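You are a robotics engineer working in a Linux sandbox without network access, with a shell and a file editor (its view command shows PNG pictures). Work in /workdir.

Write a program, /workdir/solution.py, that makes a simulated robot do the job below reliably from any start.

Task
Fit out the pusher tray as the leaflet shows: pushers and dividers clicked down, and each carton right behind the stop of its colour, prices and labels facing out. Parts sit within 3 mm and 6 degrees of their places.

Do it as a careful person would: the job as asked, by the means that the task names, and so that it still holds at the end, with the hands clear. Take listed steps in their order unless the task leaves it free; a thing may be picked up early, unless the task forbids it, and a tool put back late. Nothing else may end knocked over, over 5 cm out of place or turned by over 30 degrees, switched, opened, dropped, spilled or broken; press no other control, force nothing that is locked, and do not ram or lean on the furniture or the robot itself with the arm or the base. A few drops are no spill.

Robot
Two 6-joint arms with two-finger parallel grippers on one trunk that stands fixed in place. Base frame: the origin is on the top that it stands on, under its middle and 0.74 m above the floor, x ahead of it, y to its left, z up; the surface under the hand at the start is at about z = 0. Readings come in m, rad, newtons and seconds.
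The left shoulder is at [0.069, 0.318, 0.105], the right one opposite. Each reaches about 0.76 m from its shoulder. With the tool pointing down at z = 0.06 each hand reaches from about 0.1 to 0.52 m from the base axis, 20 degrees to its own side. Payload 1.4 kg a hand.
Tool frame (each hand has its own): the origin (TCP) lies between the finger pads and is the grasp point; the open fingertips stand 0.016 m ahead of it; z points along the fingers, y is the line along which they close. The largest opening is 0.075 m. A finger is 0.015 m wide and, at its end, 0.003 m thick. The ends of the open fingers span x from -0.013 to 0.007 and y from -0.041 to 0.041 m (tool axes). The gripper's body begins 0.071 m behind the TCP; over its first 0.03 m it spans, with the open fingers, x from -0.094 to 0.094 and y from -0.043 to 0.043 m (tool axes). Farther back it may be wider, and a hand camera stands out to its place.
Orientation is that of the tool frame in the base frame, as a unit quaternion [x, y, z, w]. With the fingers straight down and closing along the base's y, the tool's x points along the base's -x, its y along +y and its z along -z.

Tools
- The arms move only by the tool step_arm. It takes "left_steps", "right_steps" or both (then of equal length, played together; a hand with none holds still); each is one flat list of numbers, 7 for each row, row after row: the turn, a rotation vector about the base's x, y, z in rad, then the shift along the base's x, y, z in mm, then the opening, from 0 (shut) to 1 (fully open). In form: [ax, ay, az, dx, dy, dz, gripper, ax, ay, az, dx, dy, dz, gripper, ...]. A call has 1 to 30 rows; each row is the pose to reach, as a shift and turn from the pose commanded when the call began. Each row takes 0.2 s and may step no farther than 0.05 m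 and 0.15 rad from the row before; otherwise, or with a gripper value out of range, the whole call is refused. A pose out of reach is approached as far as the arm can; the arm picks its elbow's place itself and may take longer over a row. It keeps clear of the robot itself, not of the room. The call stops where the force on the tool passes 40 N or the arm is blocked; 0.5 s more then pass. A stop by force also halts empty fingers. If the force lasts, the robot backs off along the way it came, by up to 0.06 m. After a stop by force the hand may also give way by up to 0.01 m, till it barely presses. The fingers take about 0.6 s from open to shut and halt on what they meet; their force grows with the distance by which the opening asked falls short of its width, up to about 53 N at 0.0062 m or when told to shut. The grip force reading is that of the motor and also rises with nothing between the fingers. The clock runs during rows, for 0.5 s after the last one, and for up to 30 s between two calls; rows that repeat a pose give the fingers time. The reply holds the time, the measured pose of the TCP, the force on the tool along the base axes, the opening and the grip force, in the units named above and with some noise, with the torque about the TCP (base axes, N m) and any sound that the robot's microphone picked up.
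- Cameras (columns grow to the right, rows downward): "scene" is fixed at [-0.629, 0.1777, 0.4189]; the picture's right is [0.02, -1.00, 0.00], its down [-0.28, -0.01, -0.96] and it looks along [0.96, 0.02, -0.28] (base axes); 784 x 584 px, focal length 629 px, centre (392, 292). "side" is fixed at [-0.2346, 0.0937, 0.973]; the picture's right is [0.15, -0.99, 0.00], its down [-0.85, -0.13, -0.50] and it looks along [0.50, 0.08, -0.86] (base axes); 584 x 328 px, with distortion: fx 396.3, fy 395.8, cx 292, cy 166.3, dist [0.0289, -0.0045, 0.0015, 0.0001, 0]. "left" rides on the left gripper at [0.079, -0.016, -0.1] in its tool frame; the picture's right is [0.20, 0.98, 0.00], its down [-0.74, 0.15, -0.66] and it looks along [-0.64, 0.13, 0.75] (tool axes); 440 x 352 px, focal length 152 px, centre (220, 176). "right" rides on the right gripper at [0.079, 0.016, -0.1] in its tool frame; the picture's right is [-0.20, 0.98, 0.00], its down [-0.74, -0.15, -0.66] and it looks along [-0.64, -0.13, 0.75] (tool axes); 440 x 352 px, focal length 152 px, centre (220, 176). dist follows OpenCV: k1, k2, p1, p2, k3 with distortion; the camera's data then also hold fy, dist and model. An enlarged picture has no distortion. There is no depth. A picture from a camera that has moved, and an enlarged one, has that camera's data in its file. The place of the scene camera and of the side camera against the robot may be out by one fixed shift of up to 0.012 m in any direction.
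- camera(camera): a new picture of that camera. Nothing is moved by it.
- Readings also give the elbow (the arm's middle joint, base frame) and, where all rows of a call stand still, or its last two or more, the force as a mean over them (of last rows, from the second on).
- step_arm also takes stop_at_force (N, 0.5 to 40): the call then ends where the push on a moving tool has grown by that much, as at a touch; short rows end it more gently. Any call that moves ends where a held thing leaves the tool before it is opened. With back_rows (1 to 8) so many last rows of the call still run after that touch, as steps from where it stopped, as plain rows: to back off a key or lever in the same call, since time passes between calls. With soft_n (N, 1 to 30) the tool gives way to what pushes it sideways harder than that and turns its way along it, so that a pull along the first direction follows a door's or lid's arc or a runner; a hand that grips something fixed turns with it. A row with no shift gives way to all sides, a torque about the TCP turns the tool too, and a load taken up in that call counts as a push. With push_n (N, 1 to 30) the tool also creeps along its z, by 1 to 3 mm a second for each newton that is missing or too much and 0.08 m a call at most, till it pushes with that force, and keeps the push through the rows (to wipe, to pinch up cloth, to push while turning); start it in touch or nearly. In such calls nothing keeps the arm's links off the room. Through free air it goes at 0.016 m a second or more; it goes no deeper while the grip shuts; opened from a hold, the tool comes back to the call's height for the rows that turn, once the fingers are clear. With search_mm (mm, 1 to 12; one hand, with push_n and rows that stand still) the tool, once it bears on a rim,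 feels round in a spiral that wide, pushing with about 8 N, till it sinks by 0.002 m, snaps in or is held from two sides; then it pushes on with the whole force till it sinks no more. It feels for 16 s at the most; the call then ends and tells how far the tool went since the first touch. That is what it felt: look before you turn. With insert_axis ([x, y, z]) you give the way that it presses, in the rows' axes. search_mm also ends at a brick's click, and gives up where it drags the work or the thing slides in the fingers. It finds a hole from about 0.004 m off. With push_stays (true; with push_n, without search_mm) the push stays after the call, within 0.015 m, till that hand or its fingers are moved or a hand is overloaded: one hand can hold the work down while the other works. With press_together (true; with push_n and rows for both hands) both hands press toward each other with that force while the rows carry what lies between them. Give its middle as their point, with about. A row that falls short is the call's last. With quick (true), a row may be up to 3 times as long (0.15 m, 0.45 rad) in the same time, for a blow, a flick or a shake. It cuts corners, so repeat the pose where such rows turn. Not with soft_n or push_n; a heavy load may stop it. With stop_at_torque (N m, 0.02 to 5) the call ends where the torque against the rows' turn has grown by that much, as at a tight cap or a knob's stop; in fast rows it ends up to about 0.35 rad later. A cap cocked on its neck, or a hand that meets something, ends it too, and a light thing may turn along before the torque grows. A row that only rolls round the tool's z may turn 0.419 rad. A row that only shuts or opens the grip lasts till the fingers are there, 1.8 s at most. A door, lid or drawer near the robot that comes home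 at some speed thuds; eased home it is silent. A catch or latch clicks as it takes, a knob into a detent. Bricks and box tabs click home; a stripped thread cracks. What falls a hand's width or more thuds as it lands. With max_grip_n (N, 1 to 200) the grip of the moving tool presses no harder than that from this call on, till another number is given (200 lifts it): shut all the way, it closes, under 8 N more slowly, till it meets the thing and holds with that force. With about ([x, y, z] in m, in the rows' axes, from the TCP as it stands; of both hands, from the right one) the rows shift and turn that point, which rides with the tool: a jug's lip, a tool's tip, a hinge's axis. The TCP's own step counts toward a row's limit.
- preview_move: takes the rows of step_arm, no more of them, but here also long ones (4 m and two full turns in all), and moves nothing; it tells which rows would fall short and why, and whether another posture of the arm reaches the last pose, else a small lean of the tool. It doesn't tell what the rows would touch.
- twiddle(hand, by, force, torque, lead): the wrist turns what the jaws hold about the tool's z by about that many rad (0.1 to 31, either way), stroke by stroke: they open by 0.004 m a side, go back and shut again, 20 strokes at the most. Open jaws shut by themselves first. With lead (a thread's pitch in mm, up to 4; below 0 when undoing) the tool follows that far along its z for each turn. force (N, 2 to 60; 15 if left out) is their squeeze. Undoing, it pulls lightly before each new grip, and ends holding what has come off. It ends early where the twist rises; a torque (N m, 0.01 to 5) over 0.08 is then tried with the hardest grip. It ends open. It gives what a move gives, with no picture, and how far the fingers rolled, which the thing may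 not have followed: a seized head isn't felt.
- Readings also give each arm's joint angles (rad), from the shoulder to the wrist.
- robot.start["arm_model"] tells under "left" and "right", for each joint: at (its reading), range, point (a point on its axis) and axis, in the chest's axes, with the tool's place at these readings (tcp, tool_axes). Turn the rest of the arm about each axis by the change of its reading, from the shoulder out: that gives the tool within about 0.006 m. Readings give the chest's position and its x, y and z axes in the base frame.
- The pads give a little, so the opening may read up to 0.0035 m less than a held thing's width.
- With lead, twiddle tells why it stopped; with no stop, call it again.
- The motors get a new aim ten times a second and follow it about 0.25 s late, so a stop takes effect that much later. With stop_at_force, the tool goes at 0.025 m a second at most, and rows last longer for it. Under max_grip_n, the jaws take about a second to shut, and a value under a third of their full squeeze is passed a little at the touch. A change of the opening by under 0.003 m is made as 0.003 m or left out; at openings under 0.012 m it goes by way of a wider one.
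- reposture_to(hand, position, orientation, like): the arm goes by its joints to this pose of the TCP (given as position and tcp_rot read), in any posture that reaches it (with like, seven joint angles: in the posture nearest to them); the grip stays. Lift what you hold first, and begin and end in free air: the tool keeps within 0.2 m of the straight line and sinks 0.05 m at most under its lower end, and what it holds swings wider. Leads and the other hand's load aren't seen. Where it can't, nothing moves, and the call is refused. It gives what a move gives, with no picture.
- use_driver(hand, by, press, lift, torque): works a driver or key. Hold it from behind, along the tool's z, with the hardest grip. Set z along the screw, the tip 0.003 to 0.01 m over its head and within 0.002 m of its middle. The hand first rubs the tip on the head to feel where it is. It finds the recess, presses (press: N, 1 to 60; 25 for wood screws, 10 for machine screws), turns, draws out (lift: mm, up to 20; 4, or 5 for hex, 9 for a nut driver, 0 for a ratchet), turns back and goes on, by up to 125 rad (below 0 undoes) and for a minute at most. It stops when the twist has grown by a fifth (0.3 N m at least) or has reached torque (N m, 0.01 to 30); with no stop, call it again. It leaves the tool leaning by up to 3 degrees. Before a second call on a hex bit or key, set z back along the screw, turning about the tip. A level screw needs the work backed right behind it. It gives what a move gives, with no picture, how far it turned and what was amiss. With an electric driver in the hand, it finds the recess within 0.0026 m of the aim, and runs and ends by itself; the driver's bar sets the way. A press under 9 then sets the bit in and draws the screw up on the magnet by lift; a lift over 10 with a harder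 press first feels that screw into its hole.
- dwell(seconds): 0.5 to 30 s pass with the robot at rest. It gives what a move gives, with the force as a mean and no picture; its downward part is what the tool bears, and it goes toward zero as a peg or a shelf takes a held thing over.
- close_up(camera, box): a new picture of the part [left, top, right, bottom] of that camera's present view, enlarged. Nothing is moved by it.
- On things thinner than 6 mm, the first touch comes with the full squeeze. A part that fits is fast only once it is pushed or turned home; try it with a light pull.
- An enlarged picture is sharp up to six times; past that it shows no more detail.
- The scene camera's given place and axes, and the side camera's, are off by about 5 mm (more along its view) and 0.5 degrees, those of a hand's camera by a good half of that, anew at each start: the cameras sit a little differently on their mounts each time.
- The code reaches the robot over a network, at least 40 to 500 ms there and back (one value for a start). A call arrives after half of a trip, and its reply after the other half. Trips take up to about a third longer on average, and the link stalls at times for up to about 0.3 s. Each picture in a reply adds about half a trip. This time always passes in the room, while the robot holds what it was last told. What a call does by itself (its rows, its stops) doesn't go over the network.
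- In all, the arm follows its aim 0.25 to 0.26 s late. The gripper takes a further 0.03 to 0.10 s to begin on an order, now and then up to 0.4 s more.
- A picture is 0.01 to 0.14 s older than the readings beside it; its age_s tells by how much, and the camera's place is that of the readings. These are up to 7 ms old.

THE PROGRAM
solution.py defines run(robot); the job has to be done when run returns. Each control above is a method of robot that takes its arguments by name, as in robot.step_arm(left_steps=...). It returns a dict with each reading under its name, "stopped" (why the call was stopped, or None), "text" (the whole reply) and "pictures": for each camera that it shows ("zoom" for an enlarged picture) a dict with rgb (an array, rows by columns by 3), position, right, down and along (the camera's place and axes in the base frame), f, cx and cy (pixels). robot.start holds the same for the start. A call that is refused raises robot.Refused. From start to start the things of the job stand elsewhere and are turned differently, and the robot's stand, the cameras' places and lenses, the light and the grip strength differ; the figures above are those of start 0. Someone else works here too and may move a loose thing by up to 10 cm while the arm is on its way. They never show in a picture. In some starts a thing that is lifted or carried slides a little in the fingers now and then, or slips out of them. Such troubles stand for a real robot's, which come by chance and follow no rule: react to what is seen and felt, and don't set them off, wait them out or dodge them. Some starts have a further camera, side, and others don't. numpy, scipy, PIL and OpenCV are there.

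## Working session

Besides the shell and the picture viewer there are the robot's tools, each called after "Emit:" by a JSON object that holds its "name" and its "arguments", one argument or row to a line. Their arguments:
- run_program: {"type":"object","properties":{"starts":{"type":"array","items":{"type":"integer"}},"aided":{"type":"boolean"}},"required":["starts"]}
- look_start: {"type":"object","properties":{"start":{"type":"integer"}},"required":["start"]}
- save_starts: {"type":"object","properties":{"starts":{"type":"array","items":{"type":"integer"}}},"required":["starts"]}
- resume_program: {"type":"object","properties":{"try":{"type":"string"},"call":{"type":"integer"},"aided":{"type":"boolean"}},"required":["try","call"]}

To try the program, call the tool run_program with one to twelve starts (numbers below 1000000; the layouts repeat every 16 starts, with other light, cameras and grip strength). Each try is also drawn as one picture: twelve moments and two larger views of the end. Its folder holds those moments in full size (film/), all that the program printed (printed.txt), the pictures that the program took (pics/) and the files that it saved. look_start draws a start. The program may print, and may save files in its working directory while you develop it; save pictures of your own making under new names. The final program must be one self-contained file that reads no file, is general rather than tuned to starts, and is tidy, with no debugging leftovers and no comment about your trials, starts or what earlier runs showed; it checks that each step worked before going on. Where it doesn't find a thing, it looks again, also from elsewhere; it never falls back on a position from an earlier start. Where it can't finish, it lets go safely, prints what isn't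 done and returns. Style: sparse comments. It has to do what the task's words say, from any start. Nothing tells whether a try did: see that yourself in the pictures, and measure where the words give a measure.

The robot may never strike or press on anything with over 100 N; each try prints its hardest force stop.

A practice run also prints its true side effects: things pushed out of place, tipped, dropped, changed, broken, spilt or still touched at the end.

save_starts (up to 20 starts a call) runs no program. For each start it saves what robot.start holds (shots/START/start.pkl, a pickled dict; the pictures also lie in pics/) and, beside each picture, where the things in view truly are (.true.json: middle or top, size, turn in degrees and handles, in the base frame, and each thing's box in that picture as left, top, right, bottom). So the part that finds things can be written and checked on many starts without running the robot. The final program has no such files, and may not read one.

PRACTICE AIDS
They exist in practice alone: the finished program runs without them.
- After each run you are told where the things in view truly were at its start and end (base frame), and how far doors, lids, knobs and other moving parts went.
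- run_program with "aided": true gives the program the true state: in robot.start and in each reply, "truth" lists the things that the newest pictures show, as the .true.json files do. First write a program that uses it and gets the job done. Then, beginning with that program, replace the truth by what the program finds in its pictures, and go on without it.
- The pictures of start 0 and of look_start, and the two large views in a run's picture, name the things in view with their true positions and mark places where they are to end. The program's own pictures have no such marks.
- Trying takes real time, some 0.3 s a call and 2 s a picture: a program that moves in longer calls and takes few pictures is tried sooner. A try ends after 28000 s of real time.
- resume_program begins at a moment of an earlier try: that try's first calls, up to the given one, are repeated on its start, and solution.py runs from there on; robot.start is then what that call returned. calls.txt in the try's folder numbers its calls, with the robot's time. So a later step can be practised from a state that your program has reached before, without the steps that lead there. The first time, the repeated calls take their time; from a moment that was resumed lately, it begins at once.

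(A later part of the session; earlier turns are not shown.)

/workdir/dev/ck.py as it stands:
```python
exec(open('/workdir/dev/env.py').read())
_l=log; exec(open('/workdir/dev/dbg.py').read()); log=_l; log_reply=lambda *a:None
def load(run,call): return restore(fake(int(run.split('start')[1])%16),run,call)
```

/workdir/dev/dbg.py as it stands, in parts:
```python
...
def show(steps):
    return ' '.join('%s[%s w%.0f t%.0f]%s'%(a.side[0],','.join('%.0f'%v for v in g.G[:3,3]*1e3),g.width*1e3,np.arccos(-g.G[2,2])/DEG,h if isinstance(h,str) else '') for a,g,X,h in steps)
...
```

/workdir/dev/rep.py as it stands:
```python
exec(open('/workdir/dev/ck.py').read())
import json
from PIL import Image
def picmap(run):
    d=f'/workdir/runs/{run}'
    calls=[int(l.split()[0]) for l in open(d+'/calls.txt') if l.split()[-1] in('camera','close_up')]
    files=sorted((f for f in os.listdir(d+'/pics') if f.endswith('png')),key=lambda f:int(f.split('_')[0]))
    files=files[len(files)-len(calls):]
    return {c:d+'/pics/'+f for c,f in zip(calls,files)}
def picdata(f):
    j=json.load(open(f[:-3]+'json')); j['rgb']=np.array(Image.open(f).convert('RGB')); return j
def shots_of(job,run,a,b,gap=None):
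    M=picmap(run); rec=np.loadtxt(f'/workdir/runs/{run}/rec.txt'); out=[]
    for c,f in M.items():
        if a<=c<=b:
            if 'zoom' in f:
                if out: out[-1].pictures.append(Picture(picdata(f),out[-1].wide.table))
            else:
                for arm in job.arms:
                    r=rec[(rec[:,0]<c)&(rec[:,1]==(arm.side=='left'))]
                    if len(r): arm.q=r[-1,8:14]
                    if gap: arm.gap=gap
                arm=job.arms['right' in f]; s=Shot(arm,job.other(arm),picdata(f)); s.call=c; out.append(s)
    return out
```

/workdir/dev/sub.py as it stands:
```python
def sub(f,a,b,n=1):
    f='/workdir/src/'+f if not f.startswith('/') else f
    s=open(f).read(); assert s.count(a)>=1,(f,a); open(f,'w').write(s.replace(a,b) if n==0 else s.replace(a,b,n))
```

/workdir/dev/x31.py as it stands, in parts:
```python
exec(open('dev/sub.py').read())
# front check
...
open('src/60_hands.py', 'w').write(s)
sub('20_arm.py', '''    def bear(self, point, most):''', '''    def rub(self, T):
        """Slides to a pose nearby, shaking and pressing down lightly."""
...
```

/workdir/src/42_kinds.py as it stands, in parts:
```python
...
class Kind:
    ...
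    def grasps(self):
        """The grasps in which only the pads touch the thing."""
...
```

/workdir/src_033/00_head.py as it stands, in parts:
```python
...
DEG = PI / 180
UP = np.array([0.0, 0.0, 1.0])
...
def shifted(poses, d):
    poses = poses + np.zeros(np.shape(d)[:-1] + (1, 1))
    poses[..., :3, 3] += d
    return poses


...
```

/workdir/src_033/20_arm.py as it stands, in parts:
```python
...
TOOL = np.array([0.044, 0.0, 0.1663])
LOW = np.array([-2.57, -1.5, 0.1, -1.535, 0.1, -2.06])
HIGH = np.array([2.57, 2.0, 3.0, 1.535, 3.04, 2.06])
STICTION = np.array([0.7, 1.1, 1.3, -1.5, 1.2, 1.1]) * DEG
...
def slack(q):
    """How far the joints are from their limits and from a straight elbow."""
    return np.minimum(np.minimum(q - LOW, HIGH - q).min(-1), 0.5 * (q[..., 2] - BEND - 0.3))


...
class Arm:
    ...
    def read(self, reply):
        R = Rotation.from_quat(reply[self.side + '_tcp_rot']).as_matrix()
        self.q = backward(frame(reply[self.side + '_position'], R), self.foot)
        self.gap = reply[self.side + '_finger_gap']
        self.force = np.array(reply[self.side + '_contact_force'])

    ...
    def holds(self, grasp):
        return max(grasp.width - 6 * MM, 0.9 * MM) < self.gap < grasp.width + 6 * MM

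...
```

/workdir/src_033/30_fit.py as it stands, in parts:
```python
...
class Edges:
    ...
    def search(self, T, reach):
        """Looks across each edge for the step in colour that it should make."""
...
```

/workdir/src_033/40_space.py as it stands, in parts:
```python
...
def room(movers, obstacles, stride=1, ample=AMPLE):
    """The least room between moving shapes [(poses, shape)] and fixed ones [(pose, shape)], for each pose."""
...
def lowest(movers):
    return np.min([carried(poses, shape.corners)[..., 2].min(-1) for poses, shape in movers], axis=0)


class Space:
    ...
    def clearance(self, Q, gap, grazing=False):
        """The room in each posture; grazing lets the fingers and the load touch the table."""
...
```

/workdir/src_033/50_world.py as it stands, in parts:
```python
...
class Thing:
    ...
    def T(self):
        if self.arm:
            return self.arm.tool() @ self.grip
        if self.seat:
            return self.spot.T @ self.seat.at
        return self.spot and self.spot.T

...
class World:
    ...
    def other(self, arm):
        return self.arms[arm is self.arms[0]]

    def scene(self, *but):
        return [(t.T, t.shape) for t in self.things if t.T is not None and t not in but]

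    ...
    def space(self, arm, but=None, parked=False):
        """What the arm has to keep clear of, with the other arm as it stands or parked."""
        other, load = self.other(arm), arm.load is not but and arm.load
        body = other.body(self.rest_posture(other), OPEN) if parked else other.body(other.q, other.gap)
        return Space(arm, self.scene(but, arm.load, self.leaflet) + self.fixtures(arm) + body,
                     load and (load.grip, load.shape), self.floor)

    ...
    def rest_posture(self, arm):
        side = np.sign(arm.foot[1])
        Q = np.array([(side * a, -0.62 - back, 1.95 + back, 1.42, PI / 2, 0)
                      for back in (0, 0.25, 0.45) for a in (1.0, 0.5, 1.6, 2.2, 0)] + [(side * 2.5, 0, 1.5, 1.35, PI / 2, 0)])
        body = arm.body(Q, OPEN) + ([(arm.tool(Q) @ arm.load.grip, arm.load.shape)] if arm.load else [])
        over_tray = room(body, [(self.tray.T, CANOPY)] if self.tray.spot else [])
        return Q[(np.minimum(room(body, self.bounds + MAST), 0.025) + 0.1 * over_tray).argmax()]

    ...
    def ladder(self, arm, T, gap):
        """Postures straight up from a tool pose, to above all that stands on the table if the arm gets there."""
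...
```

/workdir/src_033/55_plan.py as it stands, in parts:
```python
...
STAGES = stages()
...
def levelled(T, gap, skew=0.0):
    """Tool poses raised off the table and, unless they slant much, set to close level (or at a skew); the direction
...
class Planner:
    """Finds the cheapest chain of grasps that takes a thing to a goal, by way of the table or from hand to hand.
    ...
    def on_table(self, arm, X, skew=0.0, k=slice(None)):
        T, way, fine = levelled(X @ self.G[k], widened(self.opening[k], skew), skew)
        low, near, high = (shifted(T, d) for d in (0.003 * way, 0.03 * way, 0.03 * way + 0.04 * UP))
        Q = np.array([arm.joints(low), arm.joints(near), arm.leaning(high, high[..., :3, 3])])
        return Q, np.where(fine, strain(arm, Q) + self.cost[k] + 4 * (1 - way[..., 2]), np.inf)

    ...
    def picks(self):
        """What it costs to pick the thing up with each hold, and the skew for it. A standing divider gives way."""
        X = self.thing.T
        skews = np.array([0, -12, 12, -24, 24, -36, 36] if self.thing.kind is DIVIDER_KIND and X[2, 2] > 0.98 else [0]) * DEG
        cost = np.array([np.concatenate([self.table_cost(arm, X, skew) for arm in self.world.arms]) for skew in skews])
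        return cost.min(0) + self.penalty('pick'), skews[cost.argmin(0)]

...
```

```bash
cd /workdir; ls -d runs/*_start{10,26,42,58,74,90,106,122,138} 2>/dev/null; grep -H "STEP red carton" runs/*_start{10,26,42,58,74,90,106,122}/log.txt 2>/dev/null | cut -c1-200; cat src/42_kinds.py; ls runs/033_start138 runs/033_start138/film
```

```text
runs/014_start10
runs/016_start26
runs/022_start42
runs/027_start58
runs/028_start74
runs/029_start90
runs/033_start138
# ---------------------------------------------------------------- kinds of things

def rests_of(shape):
    """The poses in which a shape stays on a level top."""
    weights = [ConvexHull(s.corners).volume for s in shape.solids]
    centre = np.average([s.corners.mean(0) for s in shape.solids], axis=0, weights=weights)
    rests = []
    for *n, d in ConvexHull(shape.corners).equations:
        T = frame((0, 0, -d), Rotation.align_vectors([-UP], [n])[0].as_matrix())
        P, c = place(T, shape.corners), place(T, centre)
        margin = -(ConvexHull(P[P[:, 2] < 0.1 * MM, :2]).equations @ (*c[:2], 1)).max()
        if margin > 0.12 * c[2] and not any(R[2, :3] @ T[2, :3] > 0.995 for R in rests):
            rests.append(T)
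    return sorted(rests, key=lambda T: -T[2, 2])


class Grasp:
    """The tool's pose on a thing, the width between the pads, their squeeze and how unwelcome the grasp is."""

    def __init__(self, G, width, squeeze, cost):
        self.G, self.width, self.squeeze, self.cost, self.mates = G, width, squeeze, cost, {}
        self.opening, self.parting = min(OPEN, width + 0.024), min(OPEN, width + 0.011)


def pinch(point, axis, width, bite=8, squeeze=200, cost=0.0):
    """Grasps from all round a closing axis, with the fingertips so far beyond the point (mm)."""
    k = 'xyz'.index(axis)
    y, z = np.eye(3)[k], np.eye(3)[k - 1]
    G = frame(np.array(point) * MM, np.c_[np.cross(y, z), y, z])
    return [Grasp(G @ turn(y=a * DEG) @ turn(z=roll) @ shift(z=(bite - 16) * MM), width * MM, squeeze, cost)
            for a in range(0, 360, 15) for roll in (0, PI)]


class Kind:
    """A sort of thing. Its flips leave its shape as it is; its marks tell them apart. A trigger must not be touched."""

    def __init__(self, name, shape, stuff, axes='', rests=None, marks=None, pinches=(), triggers=()):
        self.name, self.shape, self.marks, self.pinches = name, shape, marks, pinches
        self.triggers = [(np.eye(4), trigger) for trigger in triggers]
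        self.stuff = [STUFF[s] for s in stuff]
        half_turns = {a: frame(shape.middle) @ turn(**{a: PI}) @ frame(-shape.middle) for a in 'xyz'}
        self.flips = [np.eye(4)] + [half_turns[a] for a in axes]
        self.lookalikes = [half_turns[a] for a in 'xyz' if a not in axes]
        self.rests = rests or rests_of(shape)

    def distance(self, A, B):
        P = self.shape.corners
        return min(np.linalg.norm(place(A @ F, P) - place(B, P), axis=1).max() for F in self.flips)

    def settled(self, T):
        """The nearest pose of rest."""
        m = place(T, self.shape.middle)
        R = min((R @ F for R in self.rests for F in self.flips),
                key=lambda R: np.linalg.norm(R[2, :3] - T[2, :3]) + 10 * abs(place(R, self.shape.middle)[2] - m[2]))
        R = turn(z=yaw_of(T @ inv(R))) @ R
        return shift(*(m - place(R, self.shape.middle))[:2]) @ R

    def at_rest(self, T, within=MM):
        return self.distance(self.settled(T), T) < within

    def spared(self, grasps):
        """Whether the fingers keep off the triggers in each grasp."""
        G, width = np.array([g.G for g in grasps]), np.array([g.width for g in grasps])
        return room(fingers(G, width), self.triggers) > 3 * MM

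    @cached_property
    def grasps(self):
        """The grasps in which only the pads touch the thing."""
        grasps = sum(self.pinches, [])
        G, width = np.array([g.G for g in grasps]), np.array([g.width for g in grasps])
        body = [(G, PALM)] + [(G @ shift(0.079, y, -0.1), CAMERA) for y in (-0.016, 0.016)]
        own = [(np.eye(4), self.shape)]
        fine = (room(fingers(G, width + 6 * MM), own) > 0.5 * MM) & (room(body, own) > 8 * MM)
        return list(itertools.compress(grasps, fine & self.spared(grasps)))

    @cached_property
    def probes(self):
        """Points on the thing and points just beside it."""
        rng = np.random.default_rng(0)
        on = rng.permutation(self.shape.skin(0.007))
        off = on[rng.integers(len(on), size=3000)] + unit(rng.normal(size=(3000, 3))) * 0.018
        return on, off[self.shape.distance(off) > 0.011]

    @cached_property
    def templates(self):
        """Each pose of rest on the table with the probes in it, one of which is over the origin."""
        templates = []
        for R in self.rests:
            raised = place(R, self.shape.corners)[:, 2].min() > 0.005
            if raised or any(np.allclose((R @ F)[2], S[2], atol=0.004) for S, _, _ in templates for F in self.flips):
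                continue
            on, off = (P[np.abs(P[:, 2] - 0.049) < 0.05] for P in (place(R, P) for P in self.probes))
            anchor = on[np.linalg.norm((on[:110] - on.mean(0))[:, :2], axis=1).argmin()] * (1, 1, 0)
            templates.append((shift(*-anchor) @ R, on[:110] - anchor, off[:70] - anchor))
        return templates


def marks(shape, yellowness, front, back):
    """Points on both faces, their normals, whether they are printed over, and the range of the print's yellowness.

    front and back take x and z in mm."""
    w, d, h = shape.corners.max(0) / MM
    x, z = np.mgrid[8 - w:w - 7.9:(w - 8) / 2, 4:h - 3:4].reshape(2, -1)
    return (np.vstack([np.c_[x, 0 * x + y, z] for y in (-d, d)]) * MM, np.repeat([(0, -1, 0), (0, 1, 0)], len(x), 0),
            np.r_[front(x, z), back(x, z)], yellowness)


def stop_kind(c):
    price = marks(STOPS[c], (1.05, np.inf), lambda x, z: abs(z - 31) < 9, lambda x, z: z < 0)
    side = WIDTH[c] / 2 - 9
    pinches = [pinch((x, 0, z), 'y', 4, bite, cost=abs(x) / 40 + (z != 34) / 2)
               for x in (-side, 0, side) for z, bite in ((39, 6), (34, 8), (10, 8))]
    pinches += [pinch((0, 0, 22), 'x', WIDTH[c], 2, 20, 1), pinch((0, 0, 22), 'z', 44, 2, 20, 1)]
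    return Kind(c + ' stop', STOPS[c], [c], 'zxy', [shift(z=0.012)] + rests_of(STOPS[c]), price, pinches)


def carton_kind(c):
    label = marks(CARTONS[c], (0.15, 0.45), lambda x, z: (abs(z - 71) < 16) | (np.hypot(x, z - 33) < 0.28 * WIDTH[c]),
                  lambda x, z: abs(z - 18.5) < 13)
    pinches = [pinch((x, 0, z), 'y', 30, 8, 13, 0.1 * (x != 0)) for x, z in ((0, 77), (-9, 77), (9, 77), (0, 48), (0, 19))]
    pinches += [pinch((0, 0, z), 'x', WIDTH[c], 8, 13, (WIDTH[c] - 36) / 30) for z in (77, 48, 19)]
    return Kind(c + ' carton', CARTONS[c], [c], 'zxy', marks=label, pinches=pinches)


def foot_pinch(y):
    """Grasps on one flange of a divider's foot, with the fingertips just clear of its plate."""
    grasps = [g for g in pinch((0, y, 3), 'z', 6, 0, cost=2.5 + (y / 50) ** 2) if abs(g.G[0, 2]) > 0.7]
    for g in grasps:
        side = -np.sign(g.G[0, 2])
        g.G = shift(side * (2.3 * MM - (side * place(g.G, TIPS)[:, 0]).min())) @ g.G
    return grasps


UPRIGHT = [np.eye(4)]
TRAY_KIND = Kind('tray', TRAY, ['dark'], rests=UPRIGHT, pinches=[pinch((x, 84.3, 21), 'y', 8, 6) for x in (-25, 9)])
LEAFLET_KIND = Kind('leaflet', LEAFLET, ['grey', 'dark'], rests=UPRIGHT)
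LEAFLET_KIND.probes = [P[P[:, 1] < 0.03] for P in LEAFLET_KIND.probes]  # what is behind it can't be seen
HOLDER_KIND = Kind('stop holder', HOLDER, ['wood'], 'z', UPRIGHT)
PUSHER_KIND = Kind('pusher', PUSHER, ['grey', 'dark'], triggers=[PADDLE], pinches=[
    pinch((0, 67, 20), 'x', 25), pinch((0, 70, 23), 'x', 25, cost=0.6),
    *(pinch((0, y, 5), 'x', 28, 3, cost=3) for y in (-45, 0)), *(pinch((0, y, 5), 'z', 10, 6, cost=2) for y in (-45, 0))])
DIVIDER_KIND = Kind('divider', DIVIDER, ['grey'], 'z', pinches=[
    *(pinch((0, y, 34), 'x', 3, cost=(y / 50) ** 2) for y in (-60, -25, 0, 25, 60)),
    *(pinch((0, y, 26), 'z', 52, 5, 25, 1 + (y / 50) ** 2) for y in (-40, 0, 40)), *map(foot_pinch, (-40, 0, 40))])
STOP_KINDS = {c: stop_kind(c) for c in LANES}
CARTON_KINDS = {c: carton_kind(c) for c in LANES}


runs/033_start138:
calls.txt
ck
film
film.png
fits
log.txt
pics
printed.txt
rec.txt
solution.py
truth.jsonl

runs/033_start138/film:
00_0s.png
01_56s.png
02_123s.png
03_189s.png
04_313s.png
05_527s.png
06_812s.png
07_1059s.png
08_1310s.png
09_1532s.png
10_1898s.png
11_2257s.png
```

View /workdir/runs/033_start138/film.png

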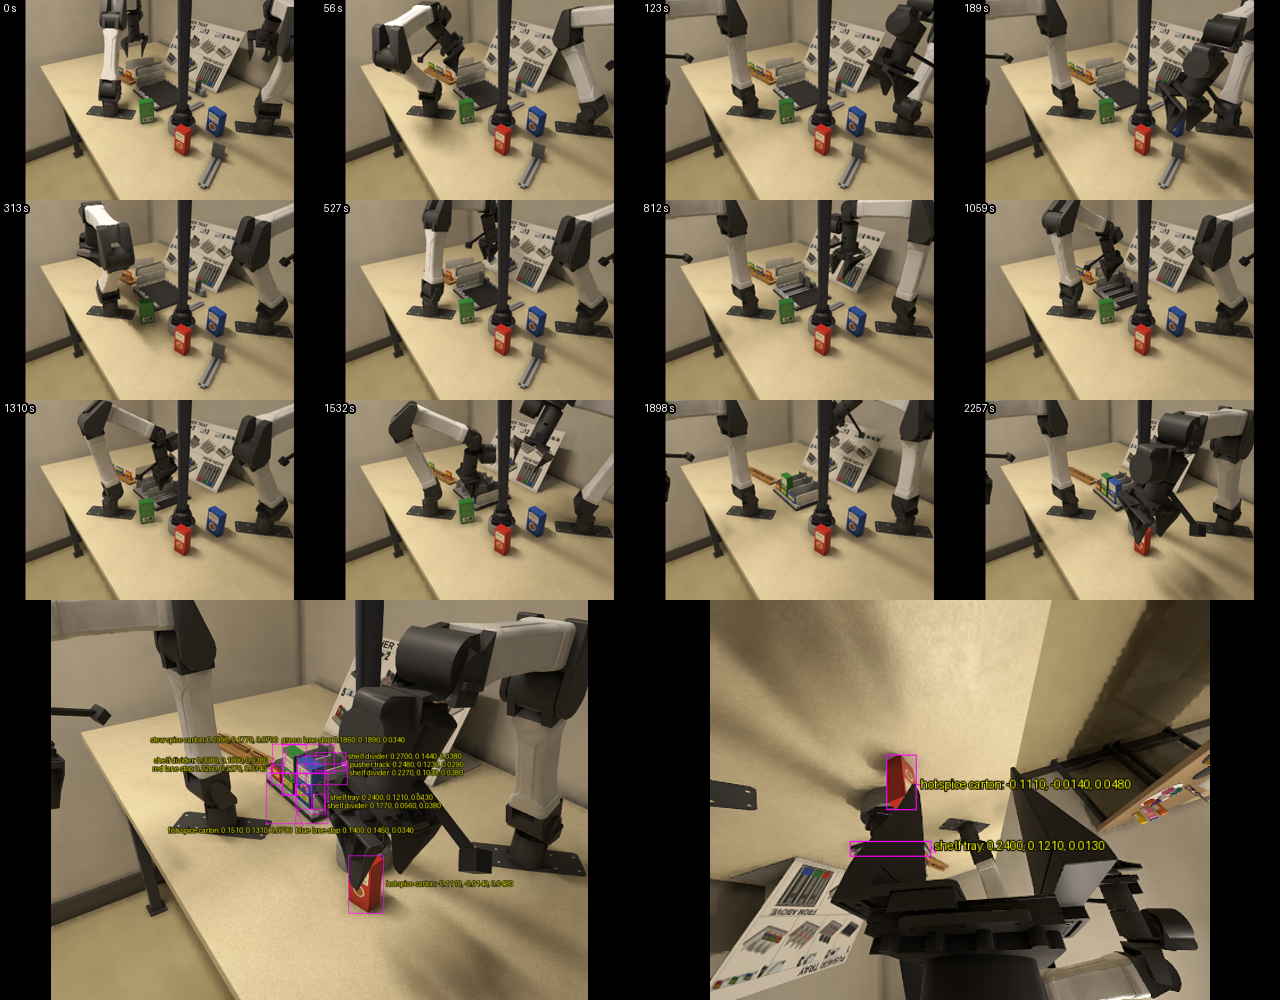

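```bash
cd /workdir; for r in 022_start42 027_start58 028_start74 029_start90; do echo $r; grep -h "red carton" runs/$r/log.txt | head -5 | cut -c1-200; tail -2 runs/$r/log.txt | cut -c1-200; done; python3 - <<'E'
import json,glob
for s in range(16):
    L=json.load(open(glob.glob(f'shots/{s}/pics/*scene.true.json')[0]))
    L=L if isinstance(L,list) else L.get('things',L)
    print(s,[(t['name'][:8],[round(v*1e3) for v in t['centre'][:2]]) for t in L if 'centre' in t and t['centre'][0]<0.03])
E
```

```text
022_start42
hardest press of base, trunk or arm so far: 35 N
stops so far: 26
027_start58
 262 c137 find 0 red carton ('0.42', 188, array([-109.9,  -22. ,    0. ]), array([0., 0., 1.]))
 356 c152 find 1 red carton ('0.71', 200, array([-115. ,   -7.6,   -0. ]), array([0., 0., 1.]))
 761 c351    review red carton 0.42 52 9.7
 830 c369 TROUBLE no free way for the right arm
 830 c369 END 330 MB 92 s cpu
028_start74
 276 c156 find 0 red carton ('0.40', 191, array([-109.4,  -24.6,    0. ]), array([0., 0., 1.]))
 336 c166 find 1 red carton ('0.74', 199, array([-114.5,   -9.9,   -0. ]), array([0., 0., 1.]))
 371 c183 refine red carton [-3.   1.1  0.  -0.   0.  -1.7] 15.0
 593 c235    review red carton 0.45 53 10.9
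3457 c749 TROUBLE the divider does not go in
3457 c749 END 345 MB 114 s cpu
029_start90
 351 c154 find 0 red carton ('0.56', 187, array([-110.9,  -11.1,    0. ]), array([0., 0., 1.]))
 451 c176 refine red carton [2.2 1.4 0.  0.  0.  7.1] 9.9
 983 c310    grip 0.85 121 [ 0.2  0.2 -0.9  0.4  0.5 -0.1] gap 2.2
 983 c310 RESULT vD [-0.7  1.3  0. ] h 4.1 ends [3.  4.3] true 0.038 0 {'snap'} 49 s
0 []
1 []
2 []
3 []
4 []
5 []
6 []
7 []
8 []
9 []
10 [('hot spic', [-111, -14]), ('stew spi', [29, 140]), ('fish spi', [10, -121]), ('pusher t', [-167, -114])]
11 []
12 []
13 []
14 []
15 []
```

```bash
cd /workdir; cat > dev/t101.py <<'E'
exec(open('/workdir/dev/rep.py').read())
job=load('033_start138',791)
t=next(t for t in job.things if t.name=='red carton')
P=Planner(job,t,[STAGES[3][0]])
for arm in job.arms:
    Q,cost=P.on_table(arm,t.T); sp=P.spaces[arm]
    for i in np.flatnonzero(np.isfinite(cost)):
        g=P.grasps[i]; cl=sp.clearance(Q[:,i],g.opening,True)
        if cl.min()>-0.012:
            body=arm.body(Q[:,i],g.opening); worst=min(((room([b],[ob]).min(),j,k) for j,b in enumerate(body) for k,ob in enumerate(sp.obstacles)))
            print(show([(arm,g,0,'')]),'%.1f'%cost[i],Q[0,i]/DEG,cl*1e3,'%.1f'%(worst[0]*1e3),worst[1:], 'low %.0f'%(lowest(body[2:4]).min()*1e3))
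E
python3 dev/t101.py
```

```text
l[0,-6,54 w44 t45] 1.4 [-142.3   35.2   93.6   70.4   47.8   67. ] [21.1 12.1 -1.3] -1.3 (3, 17) low 34
r[7,0,81 w30 t60] 2.7 [143.3   7.  115.5  50.4 149.1  85.2] [13.8  7.4 -0.3] -0.3 (0, 17) low 42
r[-2,0,81 w30 t60] 2.5 [141.6   6.5 116.3  47.3 148.9  81.8] [ 5.  -1.3 -9. ] -9.0 (0, 17) low 42
r[16,0,81 w30 t60] 3.6 [145.    7.7 114.7  53.5 149.3  88.6] [21.5 16.1  8.4] 8.4 (0, 17) low 42
r[7,0,52 w30 t60] 2.7 [143.3   9.5 119.8  43.7 149.1  85.2] [12.7 14.   5.3] 5.3 (0, 17) low 13
```

```bash
cd /workdir; cat > dev/t101.py <<'E'
exec(open('/workdir/dev/rep.py').read())
job=load('033_start138',791)
t=next(t for t in job.things if t.name=='red carton')
P=Planner(job,t,[STAGES[3][0]])
for arm in job.arms[:1]:
    Q,cost=P.on_table(arm,t.T); sp=P.spaces[arm]
    for i in range(len(P.grasps)):
        g=P.grasps[i]
        if slack(Q[:,i]).min()<-0.1 or (t.T@g.G)[2,2]>0.1: continue
        cl=sp.clearance(Q[:,i],g.opening,True)
        if cl.min()>-0.05:
            body=arm.body(Q[:,i],g.opening); worst=min(((room([b],[ob]).min(),j,k) for j,b in enumerate(body) for k,ob in enumerate(sp.obstacles)))
            print(show([(arm,g,0,'')]),'%.1f'%cost[i],Q[0,i]/DEG,cl*1e3,'%.1f'%(worst[0]*1e3),worst[1:], 'low %.0f'%(lowest(body[2:4]).min()*1e3),slack(Q[:,i])/DEG)
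print(job.arms[0].mount)
E
python3 dev/t101.py
```

```text
l[-8,0,77 w30 t90] inf [-113.8    5.3  173.4  -87.8   98.8    3.5] [-20.6 -18.3 -23.7] -23.7 (1, 17) low -21 [-1.5  0.6  6.1]
l[-8,0,79 w30 t75] 2.5 [-114.5  -16.9  163.   -40.1   97.7    5.7] [-24.7 -28.3 -28.8] -28.8 (1, 17) low 8 [ 8.9 13.1 20.3]
l[-7,0,81 w30 t60] 1.7 [-115.6  -17.7  148.1   -9.4   96.     7.2] [-23.8 -29.  -29.1] -29.1 (1, 17) low 41 [23.8 28.5 31.7]
l[-6,0,83 w30 t45] 1.1 [-116.6  -10.2  131.8   14.4   94.1    8. ] [-27.1 -27.5 -32.7] -28.5 (1, 17) low 77 [30.7 30.7 30.7]
l[-4,0,84 w30 t30] 0.6 [-117.4    1.   114.5   35.5   92.4    8.2] [-31.3 -30.6 -28. ] -28.0 (1, 17) low 113 [29.8 29.8 29.8]
l[-2,0,85 w30 t15] 0.2 [-118.1   14.2   96.2   55.5   90.9    8.1] [-31.7 -29.3 -30.9] -27.3 (2, 17) low 142 [29.1 26.4 17.1]
l[-0,0,85 w30 t0] 0.0 [-118.7   29.2   76.1   75.5   89.7    7.7] [-20.2 -12.9 -24. ] -19.9 (2, 17) low 148 [12.4  6.2  5.9]
l[-17,0,77 w30 t90] inf [-113.3    3.8  175.4  -88.3   99.2    3.5] [-20.6 -13.4 -19. ] -19.0 (1, 17) low -21 [-3.5 -1.1  4.7]
l[-17,0,79 w30 t75] 2.8 [-114.1  -19.8  164.6  -38.8   98.1    5.8] [-23.4 -28.2 -27.6] -28.2 (1, 17) low 8 [ 7.3 11.7 19.1]
l[-16,0,81 w30 t60] 1.8 [-115.3  -20.2  149.6   -8.4   96.2    7.4] [-23.4 -28.6 -28.7] -28.7 (1, 17) low 41 [22.3 27.1 32. ]
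l[-15,0,83 w30 t45] 1.2 [-116.3  -12.3  133.4   14.9   94.3    8.1] [-23.3 -32.3 -28.7] -27.6 (1, 17) low 77 [30.9 30.9 30.9]
l[-13,0,84 w30 t30] 0.7 [-117.3   -1.   116.4   35.5   92.5    8.4] [-28.6 -27.4 -29.4] -29.4 (1, 17) low 113 [30. 30. 30.]
l[-11,0,85 w30 t15] 0.3 [-118.    12.3   98.6   55.    90.9    8.2] [-29.3 -31.3 -27.6] -26.4 (2, 17) low 142 [29.2 26.9 17.6]
l[-9,0,85 w30 t0] 0.1 [-118.6   27.    79.4   74.5   89.7    7.8] [-17.5 -19.  -25.9] -25.9 (2, 17) low 148 [13.5  7.3  6.1]
l[1,0,77 w30 t90] inf [-114.2    6.7  171.4  -87.2   98.3    3.5] [-21.9 -26.8 -28. ] -28.0 (1, 17) low -21 [0.5 2.5 7.6]
l[1,0,79 w30 t75] 2.5 [-114.9  -14.2  161.3  -41.2   97.4    5.6] [-25.5 -27.6 -27.5] -27.6 (1, 17) low 8 [10.6 14.6 21.6]
l[2,0,81 w30 t60] 1.8 [-115.8  -15.4  146.5  -10.2   95.7    7.1] [-24.3 -25.  -28.7] -28.7 (1, 17) low 41 [25.4 30.  31.4]
l[3,0,83 w30 t45] 1.2 [-116.8   -8.1  130.1   14.    94.     7.8] [-31.1 -24.7 -30.1] -27.9 (1, 17) low 77 [30.5 30.5 30.5]
l[5,0,84 w30 t30] 0.7 [-117.6    2.9  112.5   35.5   92.3    8.1] [-30.4 -28.2 -29.9] -27.6 (2, 17) low 113 [29.7 29.7 29.7]
l[7,0,85 w30 t15] 0.3 [-118.3   16.2   93.7   56.    90.9    8. ] [-29.6 -32.2 -27.2] -27.2 (6, 17) low 142 [29.  25.9 16.5]
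l[9,0,85 w30 t0] 0.2 [-118.8   31.4   72.7   76.7   89.7    7.6] [-28.1 -18.3 -28.2] -23.2 (6, 17) low 148 [11.3  4.9  4.8]
l[-8,0,50 w30 t75] 3.0 [-114.5   -7.   166.5  -53.5   97.7    5.7] [-21.2 -24.4 -28.2] -28.2 (2, 17) low -21 [ 5.4  8.7 15. ]
l[-7,0,52 w30 t60] 1.7 [-115.6  -13.   152.6  -18.7   96.     7.2] [-17.  -23.5 -27.9] -27.9 (1, 17) low 12 [19.3 23.4 30.6]
l[-6,0,54 w30 t45] 1.1 [-116.6   -7.5  136.6    6.8   94.1    8. ] [-29.2 -27.8 -27.8] -27.8 (2, 17) low 48 [30.7 30.7 30.7]
l[-4,0,55 w30 t30] 0.6 [-117.4    2.7  119.6   28.7   92.4    8.2] [-25.2 -30.6 -29. ] -27.2 (2, 17) low 84 [29.8 29.8 29.8]
l[-2,0,56 w30 t15] 0.2 [-118.1   15.3  101.5   49.1   90.9    8.1] [-28.  -31.4 -31.1] -27.6 (2, 17) low 113 [29.1 29.1 23.9]
l[-0,0,56 w30 t0] 0.0 [-118.7   29.7   81.9   69.2   89.7    7.7] [-27.9 -20.8 -16.3] -22.9 (5, 17) low 119 [18.7 12.9  3.8]
l[-7,0,23 w30 t60] 1.7 [-115.6   -6.4  156.4  -29.    96.     7.2] [-19.6 -16.4 -23. ] -23.0 (2, 17) low -17 [15.5 19.  25.3]
l[0,6,83 w44 t45] inf [-95.5  39.6  80.   85.9 128.6 -50.3] [-27.9 -28.9 -35.8] -30.8 (6, 24) low 63 [ 2.  -3.3  3.8]
l[0,4,84 w44 t30] 1.5 [-110.5   22.7   85.9   79.2  118.9  107.8] [-31.1 -32.  -28. ] -28.2 (2, 17) low 113 [8.7 2.7 4.2]
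l[0,4,84 w44 t30] 0.6 [-99.4  31.3  83.8  78.8 117.  -59.8] [-35.8 -41.9 -34.4] -36.9 (6, 24) low 93 [9.2 3.5 3.9]
l[0,2,85 w44 t15] 0.5 [-117.8   19.4   88.9   73.9  104.6   98.8] [-29.8 -29.6 -26.2] -28.2 (3, 17) low 142 [14.   7.9  5.7]
l[0,2,85 w44 t15] 0.3 [-104.7   24.8   86.6   74.2  103.9  -67.7] [-26.4 -28.1 -28.5] -28.5 (1, 17) low 122 [13.7  7.8  5.2]
l[0,0,85 w44 t0] 0.3 [-125.3   18.9   90.8   71.2   89.7   91.1] [-24.9 -27.  -28.3] -27.0 (3, 17) low 148 [16.8 10.8  4.5]
l[0,0,85 w44 t0] 0.3 [-111.2   20.4   88.7   71.7   89.7  -74.9] [-29.4 -27.6 -31.3] -28.4 (1, 17) low 148 [16.2 10.2  4.8]
l[0,-2,85 w44 t15] 0.3 [-132.2   21.1   91.8   70.5   74.9   83.8] [-22.4 -27.8 -27.6] -27.8 (3, 17) low 122 [15.  11.6  4.1]
l[0,-2,85 w44 t15] 0.5 [-118.6   18.6   90.    71.2   74.7  -82.1] [-31.  -31.2 -27.8] -28.5 (1, 17) low 142 [16.8 10.7  4.6]
l[0,-4,84 w44 t30] 0.6 [-138.    25.8   91.8   71.9   60.8   76.1] [-19.2 -27.9 -25. ] -27.9 (3, 17) low 93 [9.2 9.2 4.1]
l[0,-4,84 w44 t30] 0.9 [-126.1   19.5   90.3   72.9   59.7  -90.2] [-26.3 -28.6 -30.9] -28.6 (1, 17) low 113 [15.   9.   5.1]
l[0,-6,83 w44 t45] 1.4 [-142.3   32.8   90.5   76.    47.8   67. ] [ 11.4   2.4 -12.9] -12.9 (3, 17) low 63 [5.  5.  4.1]
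l[0,-6,83 w44 t45] 1.6 [-132.9   23.5   89.3   78.    45.5 -100.6] [ -6.6 -15.4 -18. ] -18.0 (1, 17) low 77 [9.9 4.  3.8]
l[0,-7,81 w44 t60] inf [-144.9   42.1   87.4   84.4   36.3   54.5] [23.  23.  14.6] 14.6 (3, 17) low 34 [ 2.3 -1.4  2.3]
l[0,6,54 w44 t45] inf [-104.    30.2   86.6   81.9  131.7  119.3] [-19.6 -31.3 -27.2] -27.2 (2, 17) low 48 [-1.3 -1.3 -1.3]
l[0,6,54 w44 t45] 1.3 [-95.5  41.8  83.2  80.5 128.6 -50.3] [-23.2 -26.7 -38.2] -33.2 (6, 23) low 34 [7.4 2.4 3.9]
l[0,4,55 w44 t30] 1.1 [-110.5   23.7   91.3   72.9  118.9  107.8] [-30.2 -31.4 -29.8] -27.4 (2, 17) low 84 [10.3  9.2  4.9]
l[0,4,55 w44 t30] 0.4 [-99.4  32.9  88.   72.9 117.  -59.8] [-23.  -34.6 -44.2] -39.2 (6, 24) low 64 [15.   9.6  4.2]
l[0,2,56 w44 t15] 0.5 [-117.8   20.2   94.4   67.6  104.6   98.8] [-30.6 -30.4 -28.2] -28.2 (2, 17) low 113 [19.2 14.5  5.4]
l[0,2,56 w44 t15] 0.3 [-104.7   26.    91.6   68.1  103.9  -67.7] [-23.8 -27.  -29.5] -28.3 (1, 17) low 93 [19.9 14.2  5.3]
l[0,0,56 w44 t0] 0.3 [-125.3   19.9   96.1   64.8   89.7   91.1] [-18.6 -24.2 -27.3] -27.3 (3, 17) low 119 [22.  17.2  8.2]
l[0,0,56 w44 t0] 0.3 [-111.2   21.4   94.1   65.4   89.7  -74.9] [-33.6 -28.9 -27.6] -28.6 (5, 17) low 119 [22.6 16.7  7.7]
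l[0,-2,56 w44 t15] 0.3 [-132.2   22.4   96.7   64.3   74.9   83.8] [-19.8 -21.7 -24.8] -24.8 (3, 17) low 93 [15.  15.   9.1]
l[0,-2,56 w44 t15] 0.5 [-118.6   19.5   95.5   64.8   74.7  -82.1] [-30.5 -30.7 -31. ] -28.3 (1, 17) low 113 [23.1 17.2  8.2]
l[0,-4,55 w44 t30] 0.6 [-138.    27.6   95.9   65.9   60.8   76.1] [ -9.5 -18.5 -27.6] -27.6 (3, 17) low 64 [9.2 9.2 7.9]
l[0,-4,55 w44 t30] 0.9 [-126.1   20.5   95.6   66.6   59.7  -90.2] [-20.4 -26.  -27.1] -27.1 (1, 17) low 84 [21.2 15.5  6.5]
l[0,-6,54 w44 t45] 1.4 [-142.3   35.2   93.6   70.4   47.8   67. ] [21.1 12.1 -1.3] -1.3 (3, 17) low 34 [5.  5.  4.3]
l[0,-6,54 w44 t45] 1.5 [-132.9   24.8   94.1   71.9   45.5 -100.6] [  1.3  -5.9 -18.9] -18.9 (1, 17) low 48 [14.3 10.3  4.3]
l[0,-7,52 w44 t60] inf [-144.9   45.2   89.3   79.5   36.3   54.5] [ 5.3 23.  23. ] 29.1 (3, 17) low 5 [2.3 2.3 2.3]
l[0,-7,52 w44 t60] inf [-138.6   32.8   90.3   83.    33.2 -115.9] [12.1 19.3  8.3] 8.3 (1, 17) low 12 [ 2.2 -0.4  2.2]
l[0,7,23 w44 t60] inf [-93.2  55.8  77.9  87.8 138.5 -37.8] [-23.7 -22.2 -23.9] -23.9 (1, 16) low -24 [ 0.2 -3.8  3.7]
l[0,6,25 w44 t45] inf [-95.5  44.5  85.6  75.4 128.6 -50.3] [-22.6 -23.6 -27.5] -27.5 (1, 17) low 5 [12.5  7.8  4. ]
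l[0,-6,25 w44 t45] inf [-142.3   38.2   96.    65.1   47.8   67. ] [ 5.  21.8  8.4] 8.4 (3, 17) low 5 [5. 5. 5.]
l[0,-7,23 w44 t60] inf [-144.9   48.7   90.4   74.8   36.3   54.5] [-23.7   3.3  23. ] 30.0 (0, 0) low -24 [2.3 2.3 2.3]
l[0,-7,23 w44 t60] 3.8 [-138.6   35.2   93.4   77.4   33.2 -115.9] [-16.9  10.1  14.5] 14.5 (1, 17) low -17 [2.2 2.2 2.2]
[[ 0.2 -0.7 -0.6  0.1]
 [ 1.   0.2  0.1 -0. ]
 [ 0.  -0.7  0.8 -0.1]
 [ 0.   0.   0.   1. ]]
```

```bash
cd /workdir; python3 - <<'E'
exec(open('dev/sub.py').read())
sub('20_arm.py','''LOW = np.array([-2.57, -1.5, 0.1, -1.535, 0.1, -2.06])
HIGH = np.array([2.57, 2.0, 3.0, 1.535, 3.04, 2.06])''','''LOW = np.array([-2.95, -1.5, 0.1, -1.518, 0.1, -2.04])
HIGH = np.array([2.565, 2.0, 3.0, 1.518, 3.04, 2.04])''')
import pickle
s=pickle.load(open('shots/0/start.pkl','rb')); print(s['arm_model']['right']['range'],s['arm_model']['right']['axis'])
E
cat > dev/t102.py <<'E'
exec(open('/workdir/dev/rep.py').read())
job=load('033_start138',791)
t=next(t for t in job.things if t.name=='red carton')
P=Planner(job,t,[STAGES[3][0]]); c=P.picks[0]
for n in np.argsort(c)[:12]:
    if c[n]<np.inf: print('%.1f'%c[n],show([(*P.holds[n],0,'')]))
plan=P.search(); print(plan[0],show(plan[1])); arm,grasp,X,how=plan[1][0]
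T,way,_=levelled(t.T@grasp.G,grasp.opening); T=shifted(T,.03*way+.04*UP)
o=job.other(arm); o.q=o.aim=job.rest_posture(o)
rungs=job.ladder(arm,T,grasp.opening); sp=job.space(arm); goal=rungs[-1]
print(arm.q/DEG,goal/DEG,job.rest_posture(arm)/DEG)
# scan: folded postures at each heading
for h in range(60,150,10):
    Q=np.array([(h*DEG,s,e,p,y,r) for s in np.arange(-1.4,.4,.2) for e in np.arange(.8,2.9,.2) for p in (0.4,.9,1.4) for y in (1.57,2.6) for r in (0,1.5)])
    sp.floor=0.084; cl=sp.clearance(Q,.075); ok=cl>.014
    print(h,ok.mean().round(2),[ (Q[ok][:,k].min()/DEG).round() for k in (1,2)] if ok.any() else '', [ (Q[ok][:,k].max()/DEG).round() for k in (1,2)] if ok.any() else '')
E
python3 dev/t102.py
```

```text
[[-2.58309, 3.01942], [-1.53589, 2.05949], [0.0, 0.0], [0.03491, 3.05433], [-1.53589, 1.53589], [0.03491, 3.10669], [-2.05949, 2.05949]] [[0.0, 0.0, 1.0], [-0.0121, 0.9999, 0.0], [0.0, 0.0, 0.0], [-0.0121, 0.9999, 0.0], [-0.0121, 0.9999, 0.0], [-0.9999, -0.0121, -0.0005], [0.0003, 0.0217, -0.9998]]
4.5 r[7,0,52 w30 t60]
4.5 r[16,0,81 w30 t60]
10.247233067892655 r[16,0,81 w30 t60]table l[2,0,85 w30 t15]
[78.2 33.4 49.2 81.3 97.  37.7] [145.    4.7  98.9  72.4 149.3  88.6] [-57.3 -35.5 111.7  81.4  90.    0. ]
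60 0.68 [np.float64(-80.0), np.float64(46.0)] [np.float64(11.0), np.float64(160.0)]
70 0.65 [np.float64(-80.0), np.float64(46.0)] [np.float64(11.0), np.float64(160.0)]
80 0.55 [np.float64(-80.0), np.float64(46.0)] [np.float64(11.0), np.float64(160.0)]
90 0.4 [np.float64(-69.0), np.float64(46.0)] [np.float64(11.0), np.float64(160.0)]
100 0.26 [np.float64(-46.0), np.float64(46.0)] [np.float64(11.0), np.float64(138.0)]
110 0.18 [np.float64(-46.0), np.float64(46.0)] [np.float64(11.0), np.float64(138.0)]
120 0.13 [np.float64(-46.0), np.float64(46.0)] [np.float64(-0.0), np.float64(149.0)]
130 0.15 [np.float64(-46.0), np.float64(46.0)] [np.float64(-0.0), np.float64(138.0)]
140 0.19 [np.float64(-46.0), np.float64(46.0)] [np.float64(11.0), np.float64(138.0)]
```

```bash
cd /workdir; grep -n "LOW\|HIGH\|slack(" src/*.py dev/dbg.py; cat src/45_shot.py
```

```text
src/20_arm.py:5:LOW = np.array([-2.95, -1.5, 0.1, -1.518, 0.1, -2.04])
src/20_arm.py:6:HIGH = np.array([2.565, 2.0, 3.0, 1.518, 3.04, 2.04])
src/20_arm.py:51:def slack(q):
src/20_arm.py:53:    return np.minimum(np.minimum(q - LOW, HIGH - q).min(-1), 0.5 * (q[..., 2] - BEND - 0.3))
src/20_arm.py:130:        path = [self.aim, *np.clip(path, LOW, HIGH)]
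src/20_arm.py:184:        if slack(q) < -0.03:
src/40_space.py:88:            Q = Q[slack(Q) > 0.05][:count]
src/40_space.py:117:        trees, targets = [[[q]] for q in self.ends], self.rng.uniform(LOW, HIGH, (4000, 6))
src/40_space.py:118:        for k, target in enumerate(targets[(slack(targets) > 0.05) & (forward(targets)[3][:, 2, 3] < 0.4)]):
src/50_world.py:102:        fine = slack(Q) > -0.4
src/50_world.py:103:        Q[1:] = Q[1:].clip(np.maximum(LOW, (-9, -9, BEND + 0.3, -9, -9, -9)) + 0.035, HIGH - 0.035)
src/55_plan.py:60:    margin = slack(Q) + grace
src/55_plan.py:108:        margin = slack(Q).min(0)
# ---------------------------------------------------------------- looking

class Shot:
    """The pictures that a hand camera took from one place."""

    def __init__(self, arm, other, data):
        self.arm, self.q = arm, backward(camera_pose(data) @ inv(arm.mount), arm.foot)
        self.postures = [(arm, self.q, arm.gap), (other, other.q, other.gap)]
        self.effect = effect(lambda trim: arm.camera(self.q, trim), arm.trim)
        arm.tables.append(table_colour(data['rgb']))
        self.wide = Picture(data, np.median(arm.tables[:30], axis=0))
        self.pictures, self.correction = [self.wide], np.eye(4)

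    @property
    def C(self):
        return self.correction @ self.arm.camera(self.q)

    def robot(self):
        return MAST + [piece for arm, q, gap in self.postures
                       for piece in arm.body(q, gap) + [(frame(arm.foot), ARM_FOOT)]]

    def views(self, others):
        C, others = self.C, others + self.robot()
        return [(pic, C, others) for pic in self.pictures]

    def detail(self, P, scene):
        """For each point the picture that shows it best, its place there and the pixels to a metre (0 if hidden)."""
        C = self.C
        X = place(inv(C), P)
        far = np.linalg.norm(X, axis=1)
        f = np.array([pic.f * pic.shows(X) for pic in self.pictures])
        best, fine = f.argmax(0), f.max(0) / far
        i = np.flatnonzero(fine)
        fine[i] *= cast(scene + self.robot(), C[:3, 3], unit(P[i] - C[:3, 3]))[0] > far[i] - 4 * MM
        return best, np.array([pic.pixel(X) for pic in self.pictures])[best, np.arange(len(P))], fine

    def enlarge(self, middle, size):
        corner = np.clip(middle - size / 2, 0, self.wide.size - size)
        reply = self.arm.robot.close_up(camera=self.arm.side, box=np.r_[corner, corner + size].astype(int).tolist())
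        self.pictures.append(Picture(reply['pictures']['zoom'], self.wide.table))

    def enlarge_on(self, P):
        X = place(inv(self.C), P)
        uv = self.wide.pixel(X[self.wide.shows(X)])
        if len(uv):
            share = max(((np.ptp(uv, axis=0) + 30) / self.wide.size).max(), 0.17)
            if share < 0.75:
                self.enlarge((uv.min(0) + uv.max(0)) / 2, share * self.wide.size)


def lookouts(arm):
    """Postures with the camera looking down from above all that stands on the table."""
    Q = np.random.default_rng(0).uniform((-2.4, -0.9, 0.7, 0.7, 1.0, -1.9), (2.7, 0.9, 2.4, 1.45, 2.14, 1.9), (9000, 6))
    hand = arm.hand(arm.tool(Q), OPEN)
    return Q[(lowest(hand) > 0.13) & (hand[0][0][:, 2, 2] < -0.55)]


def sharpness(C, P):
    """How well cameras at C would show the points, from 0 to 1, if nothing stood between."""
    X = carried(inv(C), P)
    far = np.linalg.norm(X, axis=-1)
    u, v = X[..., 0] / X[..., 2], X[..., 1] / X[..., 2]
    inside = (X[..., 2] > 0) & (np.abs(u) < 1.25) & (v > -1.05) & (v < -0.12)
    steep = (C[..., 2, 3:] - P[:, 2]) / far
    return inside * np.minimum(1, 0.3 / far) ** 2 * ((steep - 0.35) / 0.3).clip(0, 1)
```

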